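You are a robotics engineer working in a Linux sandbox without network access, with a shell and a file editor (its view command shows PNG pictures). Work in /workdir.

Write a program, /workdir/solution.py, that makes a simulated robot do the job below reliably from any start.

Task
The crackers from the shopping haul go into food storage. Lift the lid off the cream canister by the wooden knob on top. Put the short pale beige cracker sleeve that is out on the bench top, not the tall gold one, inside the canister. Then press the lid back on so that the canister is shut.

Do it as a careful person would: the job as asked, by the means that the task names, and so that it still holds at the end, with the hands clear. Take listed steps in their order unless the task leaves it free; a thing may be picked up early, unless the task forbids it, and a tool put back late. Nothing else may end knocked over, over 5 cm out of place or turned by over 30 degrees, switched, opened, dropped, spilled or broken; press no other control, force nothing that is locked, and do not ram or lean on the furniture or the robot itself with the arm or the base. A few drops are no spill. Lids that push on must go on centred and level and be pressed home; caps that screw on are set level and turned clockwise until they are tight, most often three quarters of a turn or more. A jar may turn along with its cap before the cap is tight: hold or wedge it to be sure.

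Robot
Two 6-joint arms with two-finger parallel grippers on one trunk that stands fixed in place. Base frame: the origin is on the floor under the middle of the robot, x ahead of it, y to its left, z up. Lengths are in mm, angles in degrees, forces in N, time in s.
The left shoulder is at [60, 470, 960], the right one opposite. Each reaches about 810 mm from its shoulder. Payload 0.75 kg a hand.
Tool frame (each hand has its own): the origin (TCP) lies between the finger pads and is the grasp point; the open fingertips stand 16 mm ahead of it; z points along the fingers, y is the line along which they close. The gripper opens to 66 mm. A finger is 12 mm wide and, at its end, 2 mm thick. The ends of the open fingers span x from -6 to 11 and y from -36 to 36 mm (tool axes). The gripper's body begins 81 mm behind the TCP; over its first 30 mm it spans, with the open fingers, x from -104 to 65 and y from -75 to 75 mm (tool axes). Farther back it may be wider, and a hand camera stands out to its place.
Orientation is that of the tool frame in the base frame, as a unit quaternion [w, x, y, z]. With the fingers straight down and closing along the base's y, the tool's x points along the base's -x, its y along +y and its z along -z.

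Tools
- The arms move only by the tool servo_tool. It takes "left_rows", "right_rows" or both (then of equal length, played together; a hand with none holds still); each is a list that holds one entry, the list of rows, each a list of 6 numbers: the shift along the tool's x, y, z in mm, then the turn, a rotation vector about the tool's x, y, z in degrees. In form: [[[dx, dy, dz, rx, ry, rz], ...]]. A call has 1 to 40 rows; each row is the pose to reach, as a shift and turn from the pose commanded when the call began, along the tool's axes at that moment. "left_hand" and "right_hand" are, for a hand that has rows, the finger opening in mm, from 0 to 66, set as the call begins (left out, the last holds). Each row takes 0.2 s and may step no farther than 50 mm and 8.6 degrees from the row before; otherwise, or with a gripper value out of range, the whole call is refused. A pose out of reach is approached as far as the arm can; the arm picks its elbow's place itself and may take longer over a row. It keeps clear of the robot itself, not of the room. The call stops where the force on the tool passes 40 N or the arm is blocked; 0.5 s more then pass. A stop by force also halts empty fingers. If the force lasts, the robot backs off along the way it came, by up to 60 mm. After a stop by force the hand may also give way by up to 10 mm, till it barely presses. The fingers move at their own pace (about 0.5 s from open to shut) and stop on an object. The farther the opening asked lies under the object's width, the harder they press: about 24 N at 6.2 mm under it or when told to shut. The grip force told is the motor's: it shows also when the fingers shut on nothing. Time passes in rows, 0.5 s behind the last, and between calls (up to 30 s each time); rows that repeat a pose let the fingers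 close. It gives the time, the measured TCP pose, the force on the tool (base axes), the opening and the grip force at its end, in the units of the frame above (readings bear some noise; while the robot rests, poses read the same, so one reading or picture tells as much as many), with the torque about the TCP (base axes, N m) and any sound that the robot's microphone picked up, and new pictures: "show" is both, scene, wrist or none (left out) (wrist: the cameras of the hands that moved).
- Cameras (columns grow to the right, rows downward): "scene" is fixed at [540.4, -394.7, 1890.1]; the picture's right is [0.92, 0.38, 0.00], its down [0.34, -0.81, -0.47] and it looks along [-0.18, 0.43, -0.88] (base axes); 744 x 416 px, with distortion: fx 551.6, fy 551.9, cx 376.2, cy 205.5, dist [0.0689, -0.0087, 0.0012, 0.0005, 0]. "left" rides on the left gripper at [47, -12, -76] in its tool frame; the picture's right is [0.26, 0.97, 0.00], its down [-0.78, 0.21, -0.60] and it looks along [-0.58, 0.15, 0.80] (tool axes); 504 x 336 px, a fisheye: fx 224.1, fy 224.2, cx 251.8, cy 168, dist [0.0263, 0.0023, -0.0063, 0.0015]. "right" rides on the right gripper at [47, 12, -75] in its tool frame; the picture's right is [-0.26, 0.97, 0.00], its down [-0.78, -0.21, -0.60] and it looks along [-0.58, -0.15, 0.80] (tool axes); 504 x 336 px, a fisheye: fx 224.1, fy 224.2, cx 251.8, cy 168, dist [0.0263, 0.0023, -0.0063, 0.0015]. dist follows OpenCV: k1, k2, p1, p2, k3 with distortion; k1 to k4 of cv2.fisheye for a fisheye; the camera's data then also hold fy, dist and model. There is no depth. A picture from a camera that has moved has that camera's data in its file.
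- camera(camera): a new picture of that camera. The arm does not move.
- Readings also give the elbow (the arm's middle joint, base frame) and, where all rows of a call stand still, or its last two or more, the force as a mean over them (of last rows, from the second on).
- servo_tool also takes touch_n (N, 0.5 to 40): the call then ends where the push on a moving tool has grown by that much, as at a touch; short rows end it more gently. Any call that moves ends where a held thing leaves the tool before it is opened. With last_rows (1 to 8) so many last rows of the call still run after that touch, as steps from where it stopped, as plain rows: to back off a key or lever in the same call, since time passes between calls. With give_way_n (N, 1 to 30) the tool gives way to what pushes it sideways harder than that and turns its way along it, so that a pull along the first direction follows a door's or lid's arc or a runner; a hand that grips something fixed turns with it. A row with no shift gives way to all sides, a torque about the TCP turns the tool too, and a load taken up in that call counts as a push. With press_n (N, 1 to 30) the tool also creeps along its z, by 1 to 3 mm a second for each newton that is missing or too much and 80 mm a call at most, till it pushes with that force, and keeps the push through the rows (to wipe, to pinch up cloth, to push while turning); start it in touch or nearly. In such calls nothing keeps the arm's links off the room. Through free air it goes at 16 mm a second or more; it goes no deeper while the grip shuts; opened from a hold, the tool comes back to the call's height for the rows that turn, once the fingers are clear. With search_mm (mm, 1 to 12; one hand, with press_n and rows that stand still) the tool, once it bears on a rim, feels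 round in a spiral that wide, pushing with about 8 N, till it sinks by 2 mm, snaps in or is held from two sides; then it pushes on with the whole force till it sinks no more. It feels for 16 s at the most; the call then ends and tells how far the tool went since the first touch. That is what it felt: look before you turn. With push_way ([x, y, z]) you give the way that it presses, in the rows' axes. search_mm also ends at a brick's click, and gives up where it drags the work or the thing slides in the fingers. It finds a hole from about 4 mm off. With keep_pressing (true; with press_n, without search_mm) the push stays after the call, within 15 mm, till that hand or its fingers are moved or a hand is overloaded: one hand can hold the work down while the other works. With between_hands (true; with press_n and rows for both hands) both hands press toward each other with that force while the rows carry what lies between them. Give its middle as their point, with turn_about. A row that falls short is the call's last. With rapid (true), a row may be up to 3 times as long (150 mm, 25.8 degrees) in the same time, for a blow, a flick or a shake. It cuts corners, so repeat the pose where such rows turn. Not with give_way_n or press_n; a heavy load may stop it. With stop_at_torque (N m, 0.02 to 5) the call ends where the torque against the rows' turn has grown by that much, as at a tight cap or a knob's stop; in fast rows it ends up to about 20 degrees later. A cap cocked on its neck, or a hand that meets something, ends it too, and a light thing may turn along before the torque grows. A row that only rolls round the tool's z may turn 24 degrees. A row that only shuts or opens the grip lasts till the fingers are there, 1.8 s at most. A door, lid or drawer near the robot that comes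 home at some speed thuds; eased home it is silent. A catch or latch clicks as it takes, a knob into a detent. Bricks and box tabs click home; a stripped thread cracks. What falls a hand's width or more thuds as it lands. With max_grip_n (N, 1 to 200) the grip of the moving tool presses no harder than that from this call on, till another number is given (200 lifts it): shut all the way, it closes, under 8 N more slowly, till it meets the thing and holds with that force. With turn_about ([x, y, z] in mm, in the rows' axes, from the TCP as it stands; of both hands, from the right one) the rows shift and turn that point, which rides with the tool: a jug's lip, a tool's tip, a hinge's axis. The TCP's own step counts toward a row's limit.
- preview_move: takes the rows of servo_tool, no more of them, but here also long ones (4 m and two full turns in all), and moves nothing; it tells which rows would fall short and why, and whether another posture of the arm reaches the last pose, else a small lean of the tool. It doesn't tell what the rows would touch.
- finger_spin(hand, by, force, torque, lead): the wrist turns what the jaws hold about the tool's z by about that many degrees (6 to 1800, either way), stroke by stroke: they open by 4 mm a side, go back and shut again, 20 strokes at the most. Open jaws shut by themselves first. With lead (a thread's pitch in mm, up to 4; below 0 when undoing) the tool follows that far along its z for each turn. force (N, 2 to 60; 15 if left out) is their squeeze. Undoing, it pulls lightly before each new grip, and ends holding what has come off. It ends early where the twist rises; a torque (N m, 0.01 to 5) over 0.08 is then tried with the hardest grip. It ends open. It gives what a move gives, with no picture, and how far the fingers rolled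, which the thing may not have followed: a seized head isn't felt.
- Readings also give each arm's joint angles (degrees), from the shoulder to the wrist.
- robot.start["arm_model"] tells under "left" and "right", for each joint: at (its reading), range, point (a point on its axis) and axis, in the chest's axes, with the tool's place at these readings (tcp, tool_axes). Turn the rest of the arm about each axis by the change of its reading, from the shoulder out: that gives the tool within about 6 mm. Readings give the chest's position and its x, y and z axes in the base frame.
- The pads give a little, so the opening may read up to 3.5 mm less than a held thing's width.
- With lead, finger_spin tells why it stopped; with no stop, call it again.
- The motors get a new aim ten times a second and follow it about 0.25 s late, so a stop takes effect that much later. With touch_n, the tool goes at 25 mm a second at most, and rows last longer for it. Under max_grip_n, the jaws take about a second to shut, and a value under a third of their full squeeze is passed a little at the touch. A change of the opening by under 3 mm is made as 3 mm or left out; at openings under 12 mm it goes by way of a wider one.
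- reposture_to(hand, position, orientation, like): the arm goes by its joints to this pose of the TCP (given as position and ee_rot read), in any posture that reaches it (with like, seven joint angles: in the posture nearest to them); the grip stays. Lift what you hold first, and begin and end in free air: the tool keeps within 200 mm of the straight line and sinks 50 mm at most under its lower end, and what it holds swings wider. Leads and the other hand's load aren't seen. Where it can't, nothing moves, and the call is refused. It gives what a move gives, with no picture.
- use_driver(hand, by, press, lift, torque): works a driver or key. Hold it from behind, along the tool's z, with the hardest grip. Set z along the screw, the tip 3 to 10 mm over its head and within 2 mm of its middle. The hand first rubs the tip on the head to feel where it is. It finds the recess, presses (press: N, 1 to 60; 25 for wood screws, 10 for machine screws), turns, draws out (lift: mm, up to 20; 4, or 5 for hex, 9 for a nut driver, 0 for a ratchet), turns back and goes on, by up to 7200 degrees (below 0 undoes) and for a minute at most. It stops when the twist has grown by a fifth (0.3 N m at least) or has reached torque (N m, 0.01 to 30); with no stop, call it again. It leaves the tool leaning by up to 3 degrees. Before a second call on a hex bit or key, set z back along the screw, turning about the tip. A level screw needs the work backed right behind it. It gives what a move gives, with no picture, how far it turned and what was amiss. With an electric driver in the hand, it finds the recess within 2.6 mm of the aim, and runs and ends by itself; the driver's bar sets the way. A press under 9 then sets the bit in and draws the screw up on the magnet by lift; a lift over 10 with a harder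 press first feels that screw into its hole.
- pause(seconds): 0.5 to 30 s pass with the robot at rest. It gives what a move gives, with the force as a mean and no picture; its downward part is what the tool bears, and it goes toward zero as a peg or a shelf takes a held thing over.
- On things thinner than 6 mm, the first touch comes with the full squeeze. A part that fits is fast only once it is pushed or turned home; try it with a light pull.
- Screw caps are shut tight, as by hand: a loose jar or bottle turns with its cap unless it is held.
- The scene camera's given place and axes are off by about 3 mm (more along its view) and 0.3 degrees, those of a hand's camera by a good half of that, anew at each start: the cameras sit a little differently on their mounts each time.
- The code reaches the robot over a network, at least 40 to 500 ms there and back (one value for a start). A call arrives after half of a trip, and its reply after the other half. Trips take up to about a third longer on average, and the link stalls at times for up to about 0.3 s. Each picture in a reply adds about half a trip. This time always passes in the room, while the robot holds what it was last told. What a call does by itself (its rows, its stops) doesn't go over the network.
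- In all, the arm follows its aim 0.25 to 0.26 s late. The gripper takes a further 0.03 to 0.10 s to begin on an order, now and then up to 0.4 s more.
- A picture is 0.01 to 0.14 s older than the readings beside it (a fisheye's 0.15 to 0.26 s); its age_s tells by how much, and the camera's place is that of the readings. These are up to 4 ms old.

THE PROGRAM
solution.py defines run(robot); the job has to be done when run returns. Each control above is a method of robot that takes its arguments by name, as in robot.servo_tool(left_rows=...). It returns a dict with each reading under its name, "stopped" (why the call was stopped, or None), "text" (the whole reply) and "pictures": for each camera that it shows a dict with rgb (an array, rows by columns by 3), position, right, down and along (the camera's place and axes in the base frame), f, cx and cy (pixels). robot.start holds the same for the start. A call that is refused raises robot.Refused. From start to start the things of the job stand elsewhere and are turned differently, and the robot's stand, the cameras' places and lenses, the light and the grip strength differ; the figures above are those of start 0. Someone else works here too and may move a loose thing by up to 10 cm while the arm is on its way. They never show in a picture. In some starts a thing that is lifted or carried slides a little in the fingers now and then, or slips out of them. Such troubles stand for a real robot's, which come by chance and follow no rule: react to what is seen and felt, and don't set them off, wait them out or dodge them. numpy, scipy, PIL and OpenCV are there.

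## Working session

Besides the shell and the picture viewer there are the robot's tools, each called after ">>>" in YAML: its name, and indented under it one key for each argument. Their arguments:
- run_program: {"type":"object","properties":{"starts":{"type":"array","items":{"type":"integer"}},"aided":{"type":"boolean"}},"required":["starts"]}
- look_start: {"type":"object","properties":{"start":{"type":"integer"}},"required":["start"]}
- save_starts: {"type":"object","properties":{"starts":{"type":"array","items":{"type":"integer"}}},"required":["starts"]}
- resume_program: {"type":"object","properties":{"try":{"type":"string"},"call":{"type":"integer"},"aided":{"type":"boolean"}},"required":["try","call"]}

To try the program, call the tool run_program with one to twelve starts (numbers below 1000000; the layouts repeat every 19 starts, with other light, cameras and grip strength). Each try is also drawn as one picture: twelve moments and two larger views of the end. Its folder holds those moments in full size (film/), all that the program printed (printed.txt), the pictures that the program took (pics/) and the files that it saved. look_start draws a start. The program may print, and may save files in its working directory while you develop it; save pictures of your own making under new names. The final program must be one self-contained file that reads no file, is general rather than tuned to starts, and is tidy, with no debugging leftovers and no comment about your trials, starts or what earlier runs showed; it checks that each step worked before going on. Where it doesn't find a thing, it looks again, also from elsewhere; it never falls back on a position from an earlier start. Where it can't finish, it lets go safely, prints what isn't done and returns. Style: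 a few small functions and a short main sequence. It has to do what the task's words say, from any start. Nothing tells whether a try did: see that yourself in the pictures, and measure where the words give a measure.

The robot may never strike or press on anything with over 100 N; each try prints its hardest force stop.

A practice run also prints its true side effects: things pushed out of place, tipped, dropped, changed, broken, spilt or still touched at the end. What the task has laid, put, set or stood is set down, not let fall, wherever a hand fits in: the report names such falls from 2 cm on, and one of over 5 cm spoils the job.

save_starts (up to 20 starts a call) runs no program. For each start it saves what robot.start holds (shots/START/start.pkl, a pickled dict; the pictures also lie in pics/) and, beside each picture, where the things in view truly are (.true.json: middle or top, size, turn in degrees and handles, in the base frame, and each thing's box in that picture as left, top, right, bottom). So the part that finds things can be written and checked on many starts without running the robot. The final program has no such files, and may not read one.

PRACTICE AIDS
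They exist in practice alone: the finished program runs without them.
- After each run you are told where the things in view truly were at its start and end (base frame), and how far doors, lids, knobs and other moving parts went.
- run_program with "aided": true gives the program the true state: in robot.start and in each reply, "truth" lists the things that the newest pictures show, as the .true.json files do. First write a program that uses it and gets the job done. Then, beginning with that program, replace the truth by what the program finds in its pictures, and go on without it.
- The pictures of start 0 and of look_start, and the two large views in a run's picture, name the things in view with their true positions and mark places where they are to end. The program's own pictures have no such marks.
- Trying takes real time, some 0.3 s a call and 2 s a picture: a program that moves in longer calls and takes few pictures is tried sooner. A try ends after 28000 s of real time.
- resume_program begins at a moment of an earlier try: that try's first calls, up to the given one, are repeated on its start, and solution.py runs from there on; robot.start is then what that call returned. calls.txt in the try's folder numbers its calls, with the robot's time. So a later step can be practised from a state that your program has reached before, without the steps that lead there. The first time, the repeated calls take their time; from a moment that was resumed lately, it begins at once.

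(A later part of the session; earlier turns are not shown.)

```bash
cd /workdir && sed -n 330,900p job.py
```

```text
# ---------------------------------------------------------------- moving

LIMITS = np.array([[-120, 120], [-60, 72], [24, 150], [-120, 120], [12, 116], [-168, 168]])
ROW_STEPS = np.array([3.4, 3.4, 5.4, 8, 8, 8])      # what each joint alone may turn in one row


def hand_rot(azimuth, lean):
    """The hand leaning from straight down towards azimuth, its camera on top and looking down."""
    side = heading(azimuth - 90)
    ahead = turn(side * lean) @ -UP
    return np.column_stack([np.cross(side, ahead), side, ahead])


def leeway(joints):
    """Degrees left to the nearest joint limit."""
    return min((joints - LIMITS[:, 0]).min(), (LIMITS[:, 1] - joints).min())


class Arm:
    """pos is the TCP as read; rot is its orientation, corrected by twist from what the hand's camera saw."""

    def __init__(self, robot, side):
        self.robot, self.side = robot, side
        model = robot.start["arm_model"][side]
        corners = np.array([model["point"][1], model["point"][3], model["point"][5], model["tcp"]])
        self.shoulder = corners[0] + robot.start["chest position"]
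        self.links = np.linalg.norm(np.diff(corners, axis=0), axis=1)
        self.twist, self.learnt = np.eye(3), np.zeros((2, 6))
        self.blind, self.sounds = {}, []
        self.held, self.trail = None, []
        self.read(robot.start)
        self.aim = self.q

    def forward(self, q):
        upper, fore = (Rotation.from_euler("ZY", q[..., :2] + q[..., 2:3] * [0, bent], degrees=True) for bent in (0, 1))
        hand = fore * Rotation.from_euler("ZYZ", q[..., 3:], degrees=True)
        return self.shoulder + sum(r.apply(UP * a) for r, a in zip((upper, fore, hand), self.links)), hand.as_matrix()

    def inverse(self, pos, rot):
        """Joint angles with the elbow up; out of reach, the elbow comes out straight."""
        a, b, c = self.links
        wrist = pos - c * rot[..., 2] - self.shoulder
        far = np.linalg.norm(wrist, axis=-1)
        bend = np.arccos(np.clip((far * far - a * a - b * b) / (2 * a * b), -1, 1))
        yaw = np.arctan2(wrist[..., 1], wrist[..., 0])
        pitch = np.arccos(wrist[..., 2] / far) - np.arctan2(b * np.sin(bend), a + b * np.cos(bend))
        m = Rotation.from_euler("ZY", np.stack([yaw, pitch + bend], -1)).inv().as_matrix() @ rot
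        return np.degrees(np.stack([yaw, pitch, bend, np.arctan2(m[..., 1, 2], m[..., 0, 2]),
                                    np.arccos(m[..., 2, 2].clip(-1, 1)), np.arctan2(m[..., 2, 1], -m[..., 2, 0])], -1))

    def read(self, reply):
        self.pos = np.array(reply[self.side + "_position"])
        rot = Rotation.from_quat(np.roll(reply[self.side + "_ee_rot"], -1)).as_matrix()
        self.q, self.rot = self.inverse(self.pos, rot), self.twist @ rot
        self.width = reply[self.side + "_grip_width"]
        self.sounds += re.findall("pop|snap", str(reply.get("heard")))

    def friction(self, q):
        """By how much each joint ends beyond its aim, after falling and after rising."""
        out = apart(self.forward(q)[0], self.shoulder)
        return self.learnt + [[0.15, out / 240, 0.8, 0.3, 0.45, 0.3], [-0.15, -0.2, -0.3, -0.3, -0.1, -0.3]]

    def send(self, aims, **options):
        """Plays joint aims, after the one that the arm has now. Tells if the arm was stopped."""
        aims = np.array([self.aim] + aims)
        for first in range(0, len(aims) - 1, 40):
            pos, rot = self.forward(aims[first:first + 41])
            rows = np.hstack([(pos[1:] - pos[0]) @ rot[0], rotvec(rot[0].T @ rot[1:])])
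            reply = self.robot.servo_tool(**{self.side + "_rows": [rows.round(3).tolist()]}, **options)
            self.read(reply)
            if reply["stopped"]:
                self.aim = self.q - self.friction(self.q).mean(0)
                return reply["stopped"]
        self.aim = aims[-1]

    def follow(self, path, touching=False, tries=4):
        """Runs through joint angles, aiming off by the joints' friction, which is learnt in free air."""
        if leeway(path) < -10 and leeway(path[-1]) < leeway(self.q):
            raise Setback(f"a place is out of the {self.side} arm's reach")
        lag, way, mark, aims = self.q - self.aim, np.zeros(6), self.q, [self.aim]
        for q in path:
            going = np.abs(q - mark) > 0.06
            way, mark = np.where(going, np.sign(q - mark), way), np.where(going, q, mark)
            falling, rising = self.friction(q)
            lag = np.where(way < 0, falling, np.where(way > 0, rising, lag))
            count = int((np.abs(q - lag - aims[-1]) / ROW_STEPS).sum()) + 1
            aims += list(np.linspace(aims[-1], q - lag, count + 1)[1:])
        stopped = self.send(aims[1:] + aims[-1:] * 2)
        if stopped and (not tries or self.q[2] > 45):
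            raise Setback(f"the {self.side} arm was {stopped}")
        if stopped:      # in a stretched arm, friction alone can read as a push
            self.follow(path[np.abs(path - self.q).sum(1).argmin():], touching, tries - 1)
        elif not touching:
            miss = np.clip(self.q - path[-1], -1, 1)
            self.learnt = np.clip(self.learnt + 0.6 * np.array([way < 0, way > 0]) * miss, -1.5, 1.5)

    def line(self, pos, rot, step=15, touching=False):
        count = int(max(np.linalg.norm(pos - self.pos) / step, np.linalg.norm(rotvec(rot @ self.rot.T)) / 3)) + 1
        places, rots = between((self.pos, self.rot), (pos, rot), count)
        self.follow(self.inverse(places, self.twist.T @ rots), touching)

    def settle(self, pos, rot, within=2.0, tries=3):
        for _ in range(tries):
            self.line(pos, rot, step=8)
            if np.linalg.norm((self.pos - pos) * [1, 1, 0.5]) < within:
                break

    def travel(self, pos, rot):
        """Goes by the joints: for the empty hand, high over the bench."""
        self.twist = np.eye(3)
        self.follow(np.linspace(self.q, self.inverse(pos, rot), 4)[1:])

    def rise(self, height):
        """Swings up from the shoulder alone, which is nearly straight up and never out of reach."""
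        swing = np.degrees((height - self.pos[2]) / apart(self.pos, self.shoulder))
        if swing > 1:
            self.follow(self.q - np.linspace(0, swing, int(swing) + 2)[1:, None] * np.eye(6)[1])

    def fingers(self, opening):
        """Opens or shuts the fingers, with the arm neither pushing nor pulling."""
        self.send([self.q - self.friction(self.q).mean(0)] * 6, **{self.side + "_hand": opening})

    def view(self):
        """The hand camera's picture. The fingers are what has been dark in all pictures with this opening."""
        view = View(self.robot.camera(camera=self.side)["pictures"][self.side])
        view.eye, view.axes = self.pos + self.twist @ (view.eye - self.pos), view.axes @ self.twist.T
        opening = round(self.width / 22)
        self.blind[opening] = self.blind.get(opening, True) & (view.lab[..., 0] < 36)
        view.clear = 1 - cv2.dilate(self.blind[opening].astype(np.float32), np.ones((7, 7)))
        return view

    def level(self, thing):
        """Takes a thing just seen to stand truly upright, and corrects the hand's orientation by it."""
        fix = thing.righting()
        self.twist, self.rot = fix @ self.twist, fix @ self.rot
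        return thing.turned(fix, self.pos)


# ---------------------------------------------------------------- planning

def hand_points(opening):
    """Points all over the fingers, the gripper's body and the wrist, in the tool frame."""
    fingers = [(x * (6 + 0.3 * s), y * (opening / 2 + 3 + 0.42 * s), 16 - s)
               for s in range(0, 97, 8) for x in (-1, 0, 1) for y in (-1, 1)]
    body = product(np.linspace(-104, 65, 9), np.linspace(-75, 75, 7), (-81, -135))
    return np.vstack([fingers, list(body), lathe((50, -170), (50, -220))[::4]])


def in_hand(thing, pos, rot):
    """A thing's pose in the frame of a hand at this pose."""
    return replace(thing, pos=rot.T @ (thing.pos - pos), rot=rot.T @ thing.rot)


def carrying(held, pos, rot):
    """The pose of a hand with this orientation that brings the foot of what it holds to pos."""
    return pos - rot @ held.pos, rot


def margin(arm, poses, obstacles, load=None):
    """How safe a way through hand poses is, in mm: from the obstacles, the bench and the joints' limits."""
    corners = np.array([p for p, _ in poses]), np.array([r for _, r in poses])
    if leeway(arm.inverse(*corners)) < 0:
        return -np.inf
    places, rots = map(np.concatenate, zip(*[between(a, b, 6) for a, b in zip(poses[:1] + poses, poses)]))
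    points = hand_points(OPEN) @ rots.transpose(0, 2, 1) + places[:, None]
    joints = arm.inverse(places, rots)
    gaps = [22, 10 + 2 * leeway(joints), 1.5 * (joints[:, 2].min() - 28), points[..., 2].min() - BENCH]
    if load:
        points = np.hstack([points, load.place(load.shape.parts[0][0][::4]) @ rots.transpose(0, 2, 1) + places[:, None]])
    for thing in obstacles:
        gap = np.maximum(apart(points, thing.pos) - thing.shape.radius, points[..., 2] - thing.pos[2] - thing.shape.height)
        gaps.append(gap.min())
    return min(gaps)


@dataclass
class Plan:
    """Which hand takes a thing, how, and where it brings it."""
    arm: Arm
    thing: Thing
    azimuth: float
    lean: float
    depth: float              # the TCP under the thing's top
    goal: np.ndarray = None
    swing: float = 0.0        # how far the thing is turned on the way
    tip: float = 0.0          # further lean of the raised hand, which eases the reach
    margin: float = 0.0

    def merit(self):
        return self.margin - 0.02 * (self.lean - 27) ** 2 - 0.05 * (abs(self.swing) + self.tip)

    def grip(self, thing=None, lift=0):
        """The hand's pose on or over the thing, square to its faces if it has any."""
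        thing, azimuth = thing or self.thing, self.azimuth
        pos = thing.pos + UP * (thing.shape.height - self.depth + lift)
        if thing.shape is SLEEVE:
            azimuth += (bearing(thing.rot[:, 0]) - azimuth + 45) % 90 - 45
        else:
            pos -= hand_rot(azimuth, self.lean) @ KNOB_IN_HAND
        return pos, hand_rot(azimuth, self.lean + self.tip * (lift > 0))

    def lookout(self, thing=None):
        """The pose from which the hand first looks at the thing."""
        pos, rot = self.grip(thing, 1)
        return at_height(pos - 125 * rot[:, 2], HIGH), rot

    def rate(self, route, obstacles):
        """Rates the way to the thing and on along route(plan, held)."""
        self.margin = margin(self.arm, [self.lookout(), self.grip(lift=45), self.grip()], obstacles)
        if self.margin > 0:
            held = in_hand(self.thing, *self.grip())
            self.margin = min(self.margin, margin(self.arm, [self.grip()] + route(self, held), obstacles, held))
        return self


def best(plans):
    return max((plan for plan in plans if plan and plan.margin > 3), key=Plan.merit, default=None)


def lid_grips(arms, lid):
    for arm, offset, lean in product(arms, (0, 22, -22, 40, -40), (32, 40, 47)):
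        yield Plan(arm, lid, bearing(lid.pos - arm.shoulder) + offset, lean, 5.2)


def sleeve_grips(arms, sleeve, depth):
    for arm, face, lean in product(arms, range(0, 360, 90), (20, 30, 37, 44, 52, 60)):
        azimuth = bearing(sleeve.rot[:, 0]) + face
        if heading(azimuth) @ heading(bearing(sleeve.pos - arm.shoulder)) > 0.2:
            yield Plan(arm, sleeve, azimuth, lean, depth)


def shifting_route(plan, held):
    """Up, across to just over the goal, turning by the plan's swing."""
    start, rot = plan.thing.pos, plan.grip()[1]
    z = max(start[2], plan.goal[2]) + (42 if held.shape == LID else 20)
    turned = turn(UP * plan.swing) @ rot
    return [carrying(held, at_height(start, z), rot), carrying(held, at_height(plan.goal, z), turned),
            carrying(held, plan.goal + UP * 16, turned)]


def stowing_route(plan, held):
    """Up, tipped, and over the canister's mouth."""
    start, tipped = plan.thing.pos, plan.grip(lift=1)[1]
    over = plan.goal + UP * (RIM + 23 + 0.4 * plan.tip)
    return [carrying(held, start + UP * 50, tipped), carrying(held, at_height(start, over[2]), tipped), carrying(held, over, tipped)]


def stowing_plan(arms, sleeve, canister, obstacles):
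    plans = []
    for grip, tip in product(sleeve_grips(arms, sleeve, 11), (0, 12, 22)):
        plan = replace(grip, goal=canister.pos, tip=tip).rate(stowing_route, obstacles + [canister])
        if plan.margin > 0:
            pos, rot = plan.grip(replace(sleeve, pos=canister.pos + UP * 70))
            plan.margin = min(plan.margin, margin(plan.arm, [(pos, rot), (pos - UP * 60, rot)], obstacles))
            plans.append(plan)
    return best(plans)


# ---------------------------------------------------------------- the job

class Job:
    def __init__(self, robot):
        self.robot = robot
        self.arms = [Arm(robot, "left"), Arm(robot, "right")]
        self.things, self.views, self.sighted, self.row = {}, [], [], None
        self.relayed = self.shut = False

    def others(self, *shapes):
        return [thing for shape, thing in self.things.items() if shape not in shapes and thing.shape is not STOWED]

    @staticmethod
    def post(arm, aside=380):
        """A pose at the arm's own side from which its camera overlooks the bench."""
        side = np.sign(arm.shoulder[1])
        return np.array([290, side * aside, HIGH + 60]), hand_rot(-side * 15, 55)

    def park(self):
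        for arm in self.arms:
            if np.linalg.norm(arm.pos - self.post(arm)[0]) > 25:
                arm.travel(*self.post(arm))
        return True

    def look_around(self):
        self.park()
        yield View(self.robot.camera(camera="scene")["pictures"]["scene"])
        for aside, arm in product((380, 220, 60), self.arms):
            arm.travel(*self.post(arm, aside))
            view = arm.view()
            self.park()
            yield view

    def survey(self, *wanted):
        """Looks, from more and more places, till the wanted things and the tall sleeve are found."""
        sightings, self.sighted, self.views = self.sighted, [], []
        for view in self.look_around():
            self.views.append(view)
            sightings += recognise(view)
            found = sort_out(sightings)
            if len(self.views) >= 3 and found.keys() >= {TALL, *wanted}:
                break
        self.things.update(found)
        for shape in wanted:
            if shape not in found:
                raise Setback(f"the {shape.name} was not found")
        return [found[shape] for shape in wanted]

    def free_spots(self, radius, near):
        """Places in the row that the things stood in, the plainest and nearest to near first."""
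        self.row = self.row or np.mean([thing.pos[0] for thing in self.things.values()])
        spots = np.array(list(product(self.row + np.linspace(-1, 1, 8) * (105 - radius), near[1] + np.arange(-200, 201, 20), [BENCH])))
        spots = spots[apart(spots, self.things[CANISTER].pos) > radius + 85]
        return spots[np.argsort(apart(spots, near) + 8 * np.min([clutter(view, spots, radius) for view in self.views], axis=0))]

    def track(self, arm, thing, half=0, tilt=0.3):
        """Finds a thing again with the hand's camera, within half of where it was, and levels the hand by it."""
        view = self.look_past_load(arm) if arm.held else arm.view()
        starts = [thing] + [guess for rise in (0, 15, -15) for guess in guesses(view, thing.shape, thing.pos + UP * rise, half + 15, 4)]
        fits = [fit(view, guess, 2 if arm.held else 8, tilt) for guess in starts]
        fits = [t for t in fits if convincing(view, t) and abs(t.pos[2] - thing.pos[2]) < 35]
        if not fits:
            raise Setback(f"the {thing.shape.name} is not where it was")
        return arm.level(max(fits, key=Thing.merit))

    def look_past_load(self, arm):
        view = arm.view()
        view.hide(self.check_hold(arm, view))
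        return view

    def sight_canister(self, arm, canister, over):
        """Carries the load to a place near over where it leaves the canister's mouth in view, and finds that."""
        view, obstacles = self.look_past_load(arm), self.others(arm.held.shape)

        def merit(place):
            return view.shows(view.project(canister.place(MOUTH)[None] - place + arm.pos)).mean() - apart(place, over) / 400

        for place in sorted(plane(over, 150, 25).reshape(-1, 3), key=merit, reverse=True):
            if place[0] > self.row - 100 and margin(arm, [(arm.pos, arm.rot), (place, arm.rot), (over, arm.rot)], obstacles, arm.held) > 5:
                self.carry(arm, (place, arm.rot))
                break
        return self.track(arm, canister, 120)

    def check_hold(self, arm, view=None):
        """Checks that the thing is still in the fingers, and measures how it sits there."""
        if arm.width < 12:
            raise Setback(f"the {arm.held.shape.name} is not in the fingers")
        view = view or arm.view()
        expected = replace(arm.held, pos=arm.pos + arm.rot @ arm.held.pos, rot=arm.rot @ arm.held.rot)
        thing = max((fit(view, replace(expected, pos=expected.pos - UP * slid), 8, 4) for slid in (0, 10)), key=Thing.merit)
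        if thing.score < 0.6:
            return expected
        arm.held = in_hand(thing, arm.pos, arm.rot)
        return thing

    def pick(self, plan):
        """Goes to the thing by sight, step by step, and grips it."""
        arm, planned = plan.arm, plan.grip()
        arm.travel(*plan.lookout())
        thing = self.track(arm, plan.thing, 120, 0.3 if plan.thing.shape is LID else 4)
        if apart(thing.pos, plan.thing.pos) > 30 or np.linalg.norm(rotvec(plan.grip(thing)[1] @ planned[1].T)) > 15:
            self.sighted = [replace(thing, pos=at_height(thing.pos, plan.thing.pos[2]), score=2)]
            raise Setback(f"the {thing.shape.name} has moved")
        for lift in (45, 45, 0, 0):
            if np.linalg.norm(arm.pos - plan.grip(thing, lift)[0]) > (5 if lift else 2.5):
                arm.settle(*plan.grip(thing, lift))
                thing = self.track(arm, thing, 0, 3 if thing.shape == LID else 0.3)
        if np.linalg.norm(arm.pos - plan.grip(thing)[0]) > 7:
            raise Setback(f"the fingers did not get round the {thing.shape.name}")
        arm.trail = [(arm.pos, arm.rot)]
        arm.fingers(0)
        plan.thing = replace(thing, shape=LID if thing.shape == LID else SLEEVE)
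        arm.held = in_hand(plan.thing, arm.pos, arm.rot)
        arm.blind.pop(round(arm.width / 22), None)
        self.check_hold(arm)

    def carry(self, arm, *poses):
        for pos, rot in poses:
            arm.trail.append((arm.pos, arm.rot))
            arm.line(pos, rot, step=min(15, 2 + np.linalg.norm(pos - arm.pos) / 8))
            if arm.width < 12:
                raise Setback(f"the {arm.held.shape.name} slipped out of the fingers")

    def let_go(self, arm):
        """Frees the thing without dragging it, and opens fully once above it."""
        arm.held = None
        if arm.width < OPEN - 3:
            arm.fingers(min(arm.width + 10, OPEN))
            arm.rise(arm.pos[2] + 45)
            arm.fingers(OPEN)

    def shift(self, plan):
        """Takes a thing and sets it down on the bench at the plan's goal."""
        arm, shift = plan.arm, plan.goal - plan.thing.pos
        self.pick(plan)
        plan.goal = plan.thing.pos + shift
        self.carry(arm, *shifting_route(plan, arm.held))
        self.check_hold(arm)
        arm.line(*carrying(arm.held, plan.goal - UP * 5, arm.rot), step=3, touching=True)
        self.let_go(arm)

    def back_off(self):
        """After a setback: what is still held goes back where it was taken, and the hands go clear."""
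        for arm in self.arms:
            while arm.held and arm.trail and arm.width > 12:
                arm.line(*arm.trail.pop(), step=8, touching=True)
            self.let_go(arm)
            arm.rise(HIGH)

    def put_aside(self, lid):
        nearest = min(self.arms, key=lambda arm: apart(arm.shoulder, lid.pos))
        aside = lid.pos + 185 * np.sign(nearest.shoulder[1]) * heading(90)
        plan = best(replace(grip, goal=spot).rate(shifting_route, self.others(LID, CANISTER))
                    for spot in self.free_spots(LID.radius, aside)[:30:3] for grip in lid_grips([nearest], lid))
        if not plan:
            raise Setback("there is no way to put the lid aside")
        self.shift(plan)

    def take_lid_off(self):
        lid, _ = self.survey(LID, CANISTER)
        if lid.shape is not SEATED_LID:
            return True
        self.put_aside(lid)

    def relay_plan(self, sleeve, canister):
        """A move of the sleeve over the bench to where a hand can take it on into the canister."""
        obstacles, options = self.others(SLEEVE, CANISTER), []
        taker = min(self.arms, key=lambda arm: apart(arm.shoulder, canister.pos))
        near = canister.pos + 140 * unit(sleeve.pos - canister.pos) + 70 * unit(taker.shoulder - canister.pos)
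        spots = self.free_spots(SLEEVE.radius, near)[:30]
        for spot, swing in product(spots, range(-45, 45, 15)):
            onward = stowing_plan([taker], Thing(SLEEVE, spot, turn(UP * swing) @ sleeve.rot), canister, obstacles)
            if onward:
                options.append((onward.merit(), spot, swing))
        plans = [(merit, best(replace(grip, goal=spot, swing=swing).rate(shifting_route, obstacles + [canister])
                              for grip in sleeve_grips(self.arms, sleeve, 20)))
                 for merit, spot, swing in sorted(options, key=lambda option: -option[0])[:25]]
        return max(((merit + plan.merit(), plan) for merit, plan in plans if plan), key=lambda pair: pair[0], default=(0, None))[1]

    def stow(self, plan, canister):
        arm = plan.arm
        self.pick(plan)
        plan.goal, rot = at_height(canister.pos, plan.thing.pos[2]), plan.grip()[1]
        lifted, high, over = stowing_route(plan, arm.held)
        self.carry(arm, lifted, high)
        plan.goal = self.sight_canister(arm, replace(canister, pos=plan.goal), over[0]).pos
        self.carry(arm, stowing_route(plan, arm.held)[2], carrying(arm.held, plan.goal + UP * 70, rot))
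        self.check_hold(arm)
        pos, _ = carrying(arm.held, plan.goal + 10 * heading(plan.azimuth), rot)
        fingers_at_rim = plan.goal[2] + RIM - 31 + 0.6 * plan.lean
        arm.line(at_height(pos, max(pos[2], fingers_at_rim)), rot, step=5, touching=True)
        self.let_go(arm)

    def put_sleeve_in(self):
        canister, sleeve = self.survey(CANISTER, SLEEVE)
        if sleeve.shape is STOWED:
            return True
        direct = stowing_plan(self.arms, sleeve, canister, self.others(SLEEVE, CANISTER))
        relay = None if direct and (direct.merit() > 12 or self.relayed) else self.relay_plan(sleeve, canister)
        if relay:
            self.relayed = True
            self.shift(relay)
        elif direct:
            self.stow(direct, canister)
        else:
            raise Setback("there is no way to bring the sleeve to the canister")

    def seat(self, arm, goal):
        """Lowers the level lid over the rim and presses it. Where it catches it tips up: the next try is farther that way."""
        for _ in range(5):
            rot = self.check_hold(arm).righting() @ arm.rot
            pos, _ = carrying(arm.held, goal, rot)
            arm.line(pos + UP * 28, rot, step=4)
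            arm.settle(pos + UP * 20, rot, within=0.8, tries=5)
            arm.sounds.clear()
            arm.line(pos + UP * 2, rot, step=2, touching=True)
            lid = self.check_hold(arm)
            for push in (5, 10, 14):
                if lid.pos[2] < goal[2] + 9 and "snap" not in arm.sounds:
                    arm.line(pos - UP * push, rot, step=2, touching=True)
            if "snap" in arm.sounds:
                return
            goal = goal - 1.3 * unit(at_height(lid.rot[:, 2], 0) + 1e-9)
            arm.line(pos + UP * 36, rot, step=3, touching=True)
        raise Setback("the lid did not snap home")

    def fit_lid(self, lid, canister):
        """Measures the canister from where the hand will hold the lid, fetches that and seats it."""
        plan = best(replace(grip, goal=canister.pos + UP * SEATED).rate(shifting_route, self.others(LID, CANISTER))
                    for grip in lid_grips(self.arms, lid))
        if not plan:
            raise Setback("there is no way to bring the lid to the canister")
        arm, rot = plan.arm, plan.grip()[1]
        arm.travel(*plan.lookout(Thing(LID, plan.goal)))
        canister = self.track(arm, canister, 120, 4)
        for lift in (42, 25):
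            arm.settle(*plan.grip(Thing(LID, canister.pos + UP * SEATED), lift))
            canister = self.track(arm, canister)
        twist = arm.twist
        arm.rise(HIGH)
        self.pick(plan)
        plan.goal = canister.pos + UP * SEATED + SAG * heading(plan.azimuth)
        self.carry(arm, shifting_route(plan, arm.held)[0])
        arm.rot, arm.twist = twist @ arm.twist.T @ arm.rot, twist
        over = carrying(arm.held, plan.goal + UP * 42, rot)
        if apart(self.sight_canister(arm, canister, over[0]).pos, canister.pos) > 18:
            raise Setback("the canister has moved")
        self.carry(arm, over)
        arm.trail.append(over)
        self.seat(arm, plan.goal)
        self.let_go(arm)
        self.shut = arm.sounds[-1] == "snap"

    def press_lid_on(self):
        lid, canister = self.survey(LID, CANISTER)
        if lid.shape is not SEATED_LID:
            self.fit_lid(lid, canister)
        elif not self.shut:
            self.put_aside(lid)
        else:
            return True


def persist(job, step, rounds=8):
    """Repeats a step till it reports its work done. Returns None then, else the last trouble."""
    trouble = "it could not be confirmed"
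    for _ in range(rounds):
        try:
            job.back_off()
            if step():
                return None
        except (Setback, job.robot.Refused) as setback:
            trouble = str(setback)
            print("Starting over:", trouble)
    return trouble


def run(robot):
    job = Job(robot)
    steps = [("taking the lid off", job.take_lid_off),
             ("putting the sleeve in", job.put_sleeve_in),
             ("pressing the lid on", job.press_lid_on)]
    for number, (name, step) in enumerate(steps):
        trouble = persist(job, step)
        if trouble:
            print("Not done:", ", ".join(name for name, _ in steps[number:]), "-", trouble)
            break
    persist(job, job.park)
```

```bash
cd /workdir && cat devrun.py summ.py ed.py pics.py frc.py; cat solution.py; ls runs | tail -20
```

```text
import importlib,pickle,time,sys,traceback
import numpy as np
import job as J
from spy import Spy
np.set_printoptions(precision=1,suppress=True,linewidth=200)
def run(robot,entry=None):
    robot=Spy(robot);ev=[]
    def T():
        o=''
        for n,k in (('lid','lid'),('canister','can'),('chicken cracker sleeve','slv')):
            t=robot.truth(n)
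            if t: o+=' %s %d,%d,%d/%d'%(k,*t['centre'],t['tilt'])
        return o and ' |'+o
    out=open('dev.txt','w')
    def P(*a): print('%3d'%(len(robot.log)-1),*a,T(),file=out,flush=True)
    def th(t): return '%s %s r%s %.2f/%.2f'%(t.shape.name,t.pos,J.rotvec(t.rot),t.score,t.seen)
    def wrap(cls,name,after):
        f=getattr(cls,name)
        def g(*a,**k):
            t0=time.process_time()
            r=f(*a,**k);after(r,time.process_time()-t0,*a,**k);return r
        setattr(cls,name,g)
    def view(v,dt,arm): ev.append((len(robot.log)-1,'view',arm.twist.copy(),arm.pos.copy(),v.clear>0.5))
    wrap(J.Arm,'view',view)
    wrap(J.Arm,'level',lambda r,dt,arm,t:(P('   see',th(t),'tcp',arm.pos,'q2 %.0f'%arm.q[2]),ev.append((len(robot.log)-1,'see',t.shape.name,t.pos,t.rot))))
    wrap(J.Job,'check_hold',lambda r,dt,job,arm,v=None:P('   held',th(r),'in hand',arm.held.pos,'w',arm.width))
    wrap(J.Job,'survey',lambda r,dt,job,*w:P('survey %d views %.1fs'%(len(job.views),dt),'; '.join('%s %s %.2f'%(t.shape.name[:5],t.pos.round().astype(int),t.score) for t in job.things.values())))
    tf=J.Job.track
    def track(job,arm,thing,half=0,tilt=0.3):
        ev.append((len(robot.log),'track',[k for k,v in vars(J).items() if v is thing.shape][0],thing.pos,thing.rot,half,tilt));return tf(job,arm,thing,half,tilt)
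    J.Job.track=track
    f=J.Job.pick
    def pick(job,p,*a,**k):
        P('PICK',p.arm.side,p.thing.shape.name,'az %.0f lean %.0f+%.0f swing %.0f margin %.1f'%(p.azimuth,p.lean,p.tip,p.swing,p.margin),'goal',p.goal);return f(job,p,*a,**k)
    J.Job.pick=pick
    def line(r,dt,arm,pos,rot,step=15,touching=False):
        if touching or arm.held is not None and step==8: P('   %s'%('touch' if touching else 'settle'),'err',arm.pos-pos,'w',arm.width,arm.sounds[-1:])
    wrap(J.Arm,'line',line)
    init=J.Setback.__init__
    def si(self,*a): P('SETBACK',*a);Exception.__init__(self,*a)
    J.Setback.__init__=si
    def sent(r,dt,arm,*a,**k):
        if r: P('STOP',r[:70],'q2 %.0f'%arm.q[2])
    wrap(J.Arm,'send',sent)
    try: (entry or J.run)(robot)
    except Exception:
        P(traceback.format_exc());print('CRASH',traceback.format_exc().splitlines()[-1])
    finally:
        P('end');robot.save();pickle.dump(ev,open('ev.pkl','wb'))
import re,sys,glob,pickle,numpy as np
for d in sorted(glob.glob('runs/%s_*'%sys.argv[1])):
    T=open(d+'/dev.txt').read().splitlines();o=[]
    for l in T:
        m=re.search(r'PICK (\w)\w+ (\w+).*lean (\S+).*margin (\S+)',l)
        if m: o.append('%s:%s %s m%.0f'%(m[1],m[2][:3],m[3],float(m[4])))
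        if 'SETBACK' in l: o.append('!!'+l.split('SETBACK')[1].split('|')[0].strip()[:40]+'@'+l.split()[0])
        if 'STOP' in l: o.append('STOP@'+l.split()[0])
        m=re.search(r'touch err.*w (\S+).*lid (\S+) can (\S+) slv (\S+)',l)
        if m:
            lid,can,slv=[np.array(re.split('[,/]',m[k]),int) for k in (2,3,4)]
            if float(m[1])>30 and abs(slv-can)[:2].max()<45: o.append('drop %d'%(slv[2]-924))
            if float(m[1])<30 and abs(lid-can)[:2].max()<20: o.append('(%d,%d,%d/%d)'%(*(lid-can)[:2],lid[2]-1003,lid[3]))
    print(d[9:],'views',''.join(re.findall(r'survey (\d)',' '.join(T))),' '.join(o))
class Ed:
    def __init__(s,f='job.py'): s.f=f;s.s=open(f).read()
    def rep(s,a,b,new):
        i=s.s.index(a);j=s.s.index(b,i);s.s=s.s[:i]+new+s.s[j:]
    def sub(s,a,b):
        assert a in s.s,a
        s.s=s.s.replace(a,b)
    def save(s): open(s.f,'w').write(s.s)
import sys,pickle,cv2
from vis import sheet
L=pickle.load(open(sys.argv[1]+'/log.pkl','rb'));ims=[]
idx=[int(x) for x in sys.argv[3:]] or range(len(L))
for i in idx:
    for c,p in (L[i].get('pictures') or {}).items():
        im=p['rgb'][:,:,::-1].copy()
        if c=='scene': im=cv2.resize(im,(504,282))
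        cv2.putText(im,f'{i} {c}',(5,20),0,.6,(0,0,255),2);ims.append(im)
sheet(ims,int(sys.argv[2]),'view/a.png')
import pickle,sys,numpy as np
np.set_printoptions(precision=1,suppress=True,linewidth=200)
L=pickle.load(open(sys.argv[1]+'/log.pkl','rb'))
for i in range(int(sys.argv[2]),min(int(sys.argv[3])+1,len(L))):
    l=L[i]
    if l.get('call')!='servo_tool': continue
    s=[k for k in l['args'] if k.endswith('rows')][0][:-5]
    print(i,s,len(l['args'][s+'_rows'][0]),'pos',np.array(l[s+'_position']),'F',np.array(l[s+'_ft_force']),'|%.0f|'%np.linalg.norm(l[s+'_ft_force']),'q',np.delete(l[s+'_joint angles'],2),'w',l[s+'_grip_width'],(l['stopped'] or '')[:20])
import sys
sys.path.insert(0,'/workdir')
from devrun import run
019_start4
019_start40
019_start41
019_start42
019_start43
019_start44
020_start34
020_start41
021_start41
021_start44
021_start45
021_start46
021_start47
021_start48
021_start49
021_start50
021_start51
021_start52
021_start53
021_start54
```

```bash
cd /workdir && python summ.py 021; for s in 52 53; do echo; echo == $s; grep -n -B12 -A3 "STOP" runs/021_start$s/dev.txt | cut -c1-200; done
```

```text
start41 views 3333333 r:lid 40+0 m22 l:sho 44+0 m22 r:sho 44+22 m16 drop 22 r:lid 40+0 m22 (0,0,1/0) (0,0,0/0)
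start44 views 333333333 r:lid 32+0 m22 l:sho 30+0 m22 r:sho 37+12 m22 drop 19 r:lid 32+0 m22 STOP@132 !!the right arm was stopped in row 10 (rig@132 r:lid 32+0 m22 (1,-2,9/5) (1,-4,6/8) (1,-4,6/8) (1,-4,6/8) (-4,-6,40/8) (-2,-7,11/7) (-1,-6,7/10) (0,-5,7/10) (0,-6,7/10) (-5,-6,39/10) (-3,-7,13/2) (-5,-8,39/1) (-2,-7,13/1) (-6,-8,37/1) (-4,-8,14/0) (-6,-8,39/2) !!the lid did not snap home@213 (-10,-5,47/26) r:lid 32+0 m22 (1,0,3/1) (0,0,0/1)
start45 views 3333333 r:lid 40+0 m22 l:sho 30+0 m22 r:sho 37+22 m21 drop 7 r:lid 40+0 m22 (2,1,5/6) (1,0,3/4) (0,0,0/1)
start46 views 3333333 r:lid 32+0 m22 l:sho 30+0 m22 r:sho 30+22 m22 drop 7 r:lid 32+0 m22 (-2,0,5/2) (0,0,0/1)
start47 views 3333333 r:lid 40+0 m22 l:sho 30+0 m22 r:sho 44+12 m18 drop 19 r:lid 40+0 m22 (0,0,4/0) (0,0,0/0)
start48 views 3333333 r:lid 32+0 m22 l:sho 30+0 m22 r:sho 30+12 m22 drop 10 r:lid 32+0 m22 (2,-1,4/6) (1,1,1/2) (1,0,0/1)
start49 views 3333333 r:lid 32+0 m22 l:sho 30+0 m22 r:sho 30+12 m22 drop 13 r:lid 32+0 m22 (-1,2,12/3) (-2,-3,38/3) (0,-2,9/5) (-2,-3,7/7) (-1,-2,5/6) (-1,-2,3/4) (-3,-3,42/3) (-2,-1,10/5) (-1,0,1/2)
start50 views 3333333 r:lid 32+0 m22 l:sho 30+0 m22 r:sho 30+12 m16 drop 16 r:lid 32+0 m22 (0,1,3/0) (0,0,0/0)
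start51 views 3333333 r:lid 40+0 m22 l:sho 37+0 m22 r:sho 37+22 m13 drop 10 r:lid 40+0 m22 (0,0,5/1) (0,0,0/1)
start52 views 33333333 r:lid 32+0 m22 l:sho 30+0 m22 r:sho 30+22 m9 drop 8 r:lid 32+0 m22 STOP@136 !!the right arm was stopped in row 24 (rig@136 r:lid 32+0 m22 (0,0,1/0) (0,0,0/0)
start53 views 33333333 r:lid 40+0 m22 l:sho 37+0 m22 r:sho 52+22 m19 drop 22 r:lid 40+0 m22 STOP@134 !!the right arm was stopped in row 15 (rig@134 r:lid 40+0 m22 (0,1,9/1) (0,0,0/1)
start54 views 33333333 r:lid 32+0 m22 l:sho 30+0 m22 r:sho 30+22 m22 drop 5 r:lid 32+0 m22 !!the lid has moved@126 r:lid 32+0 m22 (0,0,2/0) (0,0,0/0)

== 52
31- 96    touch err [ 0.3 -0.6  4.5] w 43.2 ['pop']  | lid 447,-279,882/0 can 446,-94,928/0 slv 458,-94,932/2
32-107 survey 3 views 4.2s lid [ 450 -283  860] 0.85; tall  [443 273 860] 0.89; short [460 -99 860] 1.00; canis [450 -96 860] 0.97  | lid 447,-279,882/0 can 446,-92,927/0 slv 456,-95,924/0
33-112 survey 3 views 4.5s lid [ 450 -283  860] 0.86; tall  [443 273 860] 0.88; short [460 -99 860] 1.00; canis [450 -96 860] 0.97  | lid 447,-279,882/0 can 446,-92,927/0 slv 456,-95,924/0
34-115    see canister [428.  -88.4 845.2] r[0.6 2.9 0. ] 0.99/1.00 tcp [ 372.1  -96.6 1131.3] q2 54  | lid 447,-279,882/0 can 446,-92,927/0 slv 456,-95,924/0
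35-119    see canister [442.7 -92.5 850.5] r[ 0. -0.  0.] 1.00/0.85 tcp [ 435.4  -91.6 1054.3] q2 55  | lid 447,-279,882/0 can 446,-92,927/0 slv 456,-95,924/0
36-121    see canister [442.9 -93.  850.4] r[ 0. -0.  0.] 0.99/0.85 tcp [ 436.9  -92.1 1040.6] q2 58  | lid 447,-279,882/0 can 446,-92,927/0 slv 456,-95,924/0
37-122 PICK right lid az 4 lean 32+0 swing 0 margin 22.0 goal [450.4 -96.1 981. ]  | lid 447,-279,882/0 can 446,-92,927/0 slv 456,-95,924/0
38-124    see lid [ 433.4 -267.5  843.1] r[0. 0. 0.] 0.92/1.00 tcp [ 376.7 -290.6 1130.8] q2 88  | lid 447,-279,882/0 can 446,-92,927/0 slv 456,-95,924/0
39-126    see lid [ 443.  -281.3  849.5] r[1.5 1.5 0. ] 1.00/0.88 tcp [ 427.9 -266.3  932.4] q2 108  | lid 447,-279,882/0 can 446,-92,927/0 slv 456,-95,924/0
40-129    see lid [ 445.6 -281.5  851.1] r[0.2 0.  0. ] 1.00/0.89 tcp [ 437.9 -282.9  940.6] q2 107  | lid 447,-279,882/0 can 446,-92,927/0 slv 456,-95,924/0
41-133    see lid [ 447.1 -281.2  851.7] r[-0.7 -0.1  0. ] 1.00/0.82 tcp [ 439.8 -280.8  897.9] q2 110  | lid 448,-276,882/0 can 446,-92,927/0 slv 456,-95,924/0
42-135    held lid [ 446.9 -273.8  851.6] r[-0.2 -0.  -0. ] 1.00/0.46 in hand [-18.4  -2.8  45.5] w 19.7  | lid 448,-270,882/0 can 446,-92,927/0 slv 456,-95,924/0
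43:136 STOP stopped in row 24 (right hand): the held thing left the tool; the comm q2 90  | lid 448,-290,882/0 can 446,-92,927/0 slv 456,-95,924/0
44-136 SETBACK the right arm was stopped in row 24 (right hand): the held thing left the tool; the commanded pose is now the measured one  | lid 448,-290,882/0 can 446,-92,927/0 slv 456,-95,924/0
45-146 survey 3 views 3.8s lid [ 454 -291  860] 0.87; tall  [443 273 860] 0.90; short [460 -99 860] 1.00; canis [450 -96 860] 0.97  | lid 448,-290,882/0 can 446,-92,927/0 slv 456,-95,924/0
46-149    see canister [428.3 -88.7 845. ] r[ 0.5  2.8 -0. ] 0.99/1.00 tcp [ 372.7  -94.7 1128.6] q2 53  | lid 448,-290,882/0 can 446,-92,927/0 slv 456,-95,924/0

== 53
30- 95    touch err [-0.4 -1.6 -2.4] w 43.4 ['pop']  | lid 549,-276,882/0 can 550,-94,927/0 slv 563,-96,946/1
31-106 survey 3 views 3.5s lid [ 549 -275  860] 0.88; short [551 -91 860] 1.00; tall  [537 272 860] 0.82; canis [547 -89 860] 0.97  | lid 549,-276,882/0 can 549,-96,927/0 slv 555,-99,924/0
32-111 survey 3 views 3.6s lid [ 548 -279  860] 0.88; short [551 -91 860] 1.00; tall  [539 271 860] 0.81; canis [547 -89 860] 0.98  | lid 549,-276,882/0 can 549,-96,927/0 slv 555,-99,924/0
33-114    see canister [547.8 -89.6 864.2] r[ 1.6 -0.4 -0. ] 0.99/1.00 tcp [ 504.9 -165.1 1125.5] q2 55  | lid 549,-276,882/0 can 549,-96,927/0 slv 555,-99,924/0
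34-118    see canister [548.7 -99.8 863.4] r[ 0. -0. -0.] 0.98/0.81 tcp [ 541.5 -101.7 1067.5] q2 49  | lid 549,-276,882/0 can 549,-96,927/0 slv 555,-99,924/0
35-120    see canister [549.  -99.8 863.2] r[-0. -0. -0.] 1.00/0.84 tcp [ 544.5 -106.2 1055.3] q2 51  | lid 549,-276,882/0 can 549,-96,927/0 slv 555,-99,924/0
36-121 PICK right lid az 61 lean 40+0 swing 0 margin 22.0 goal [547.  -88.9 981. ]  | lid 549,-276,882/0 can 549,-96,927/0 slv 555,-99,924/0
37-123    see lid [ 552.9 -265.7  862.9] r[ 0.1 -0.  -0. ] 0.87/1.00 tcp [ 507.2 -358.3 1127.2] q2 68  | lid 549,-276,882/0 can 549,-96,927/0 slv 555,-99,924/0
38-127    see lid [ 552.4 -277.6  862.7] r[ 1.8 -0.7  0. ] 1.00/0.85 tcp [ 548.8 -270.6  951.5] q2 81  | lid 549,-276,882/0 can 549,-96,927/0 slv 555,-99,924/0
39-129    see lid [ 552.3 -280.4  863.1] r[-0.  -0.2  0. ] 1.00/0.88 tcp [ 547.6 -285.8  951.2] q2 84  | lid 549,-276,882/0 can 549,-96,927/0 slv 555,-99,924/0
40-131    see lid [ 552.3 -281.   863. ] r[-0.5 -0.   0. ] 1.00/0.81 tcp [ 548.2 -287.4  906. ] q2 87  | lid 549,-276,882/0 can 549,-96,927/0 slv 555,-99,924/0
41-133    held lid [ 551.4 -280.1  862.9] r[-0.1  0.2  0. ] 1.00/0.47 in hand [-22.3  -0.2  37.7] w 20.1  | lid 548,-275,882/0 can 549,-96,927/0 slv 555,-99,924/0
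42:134 STOP stopped in row 15 (right hand): the held thing left the tool; the comm q2 77  | lid 551,-276,882/0 can 549,-96,927/0 slv 555,-99,924/0
43-134 SETBACK the right arm was stopped in row 15 (right hand): the held thing left the tool; the commanded pose is now the measured one  | lid 551,-276,882/0 can 549,-96,927/0 slv 555,-99,924/0
44-145 survey 3 views 4.6s lid [ 551 -275  860] 0.87; short [551 -91 860] 1.00; tall  [534 272 860] 0.86; canis [547 -89 860] 0.98  | lid 551,-276,882/0 can 549,-96,927/0 slv 555,-99,924/0
45-148    see canister [547.9 -89.4 864.6] r[ 1.6 -0.5 -0. ] 0.99/1.00 tcp [ 506.3 -166.7 1124.2] q2 55  | lid 551,-276,882/0 can 549,-96,927/0 slv 555,-99,924/0
```

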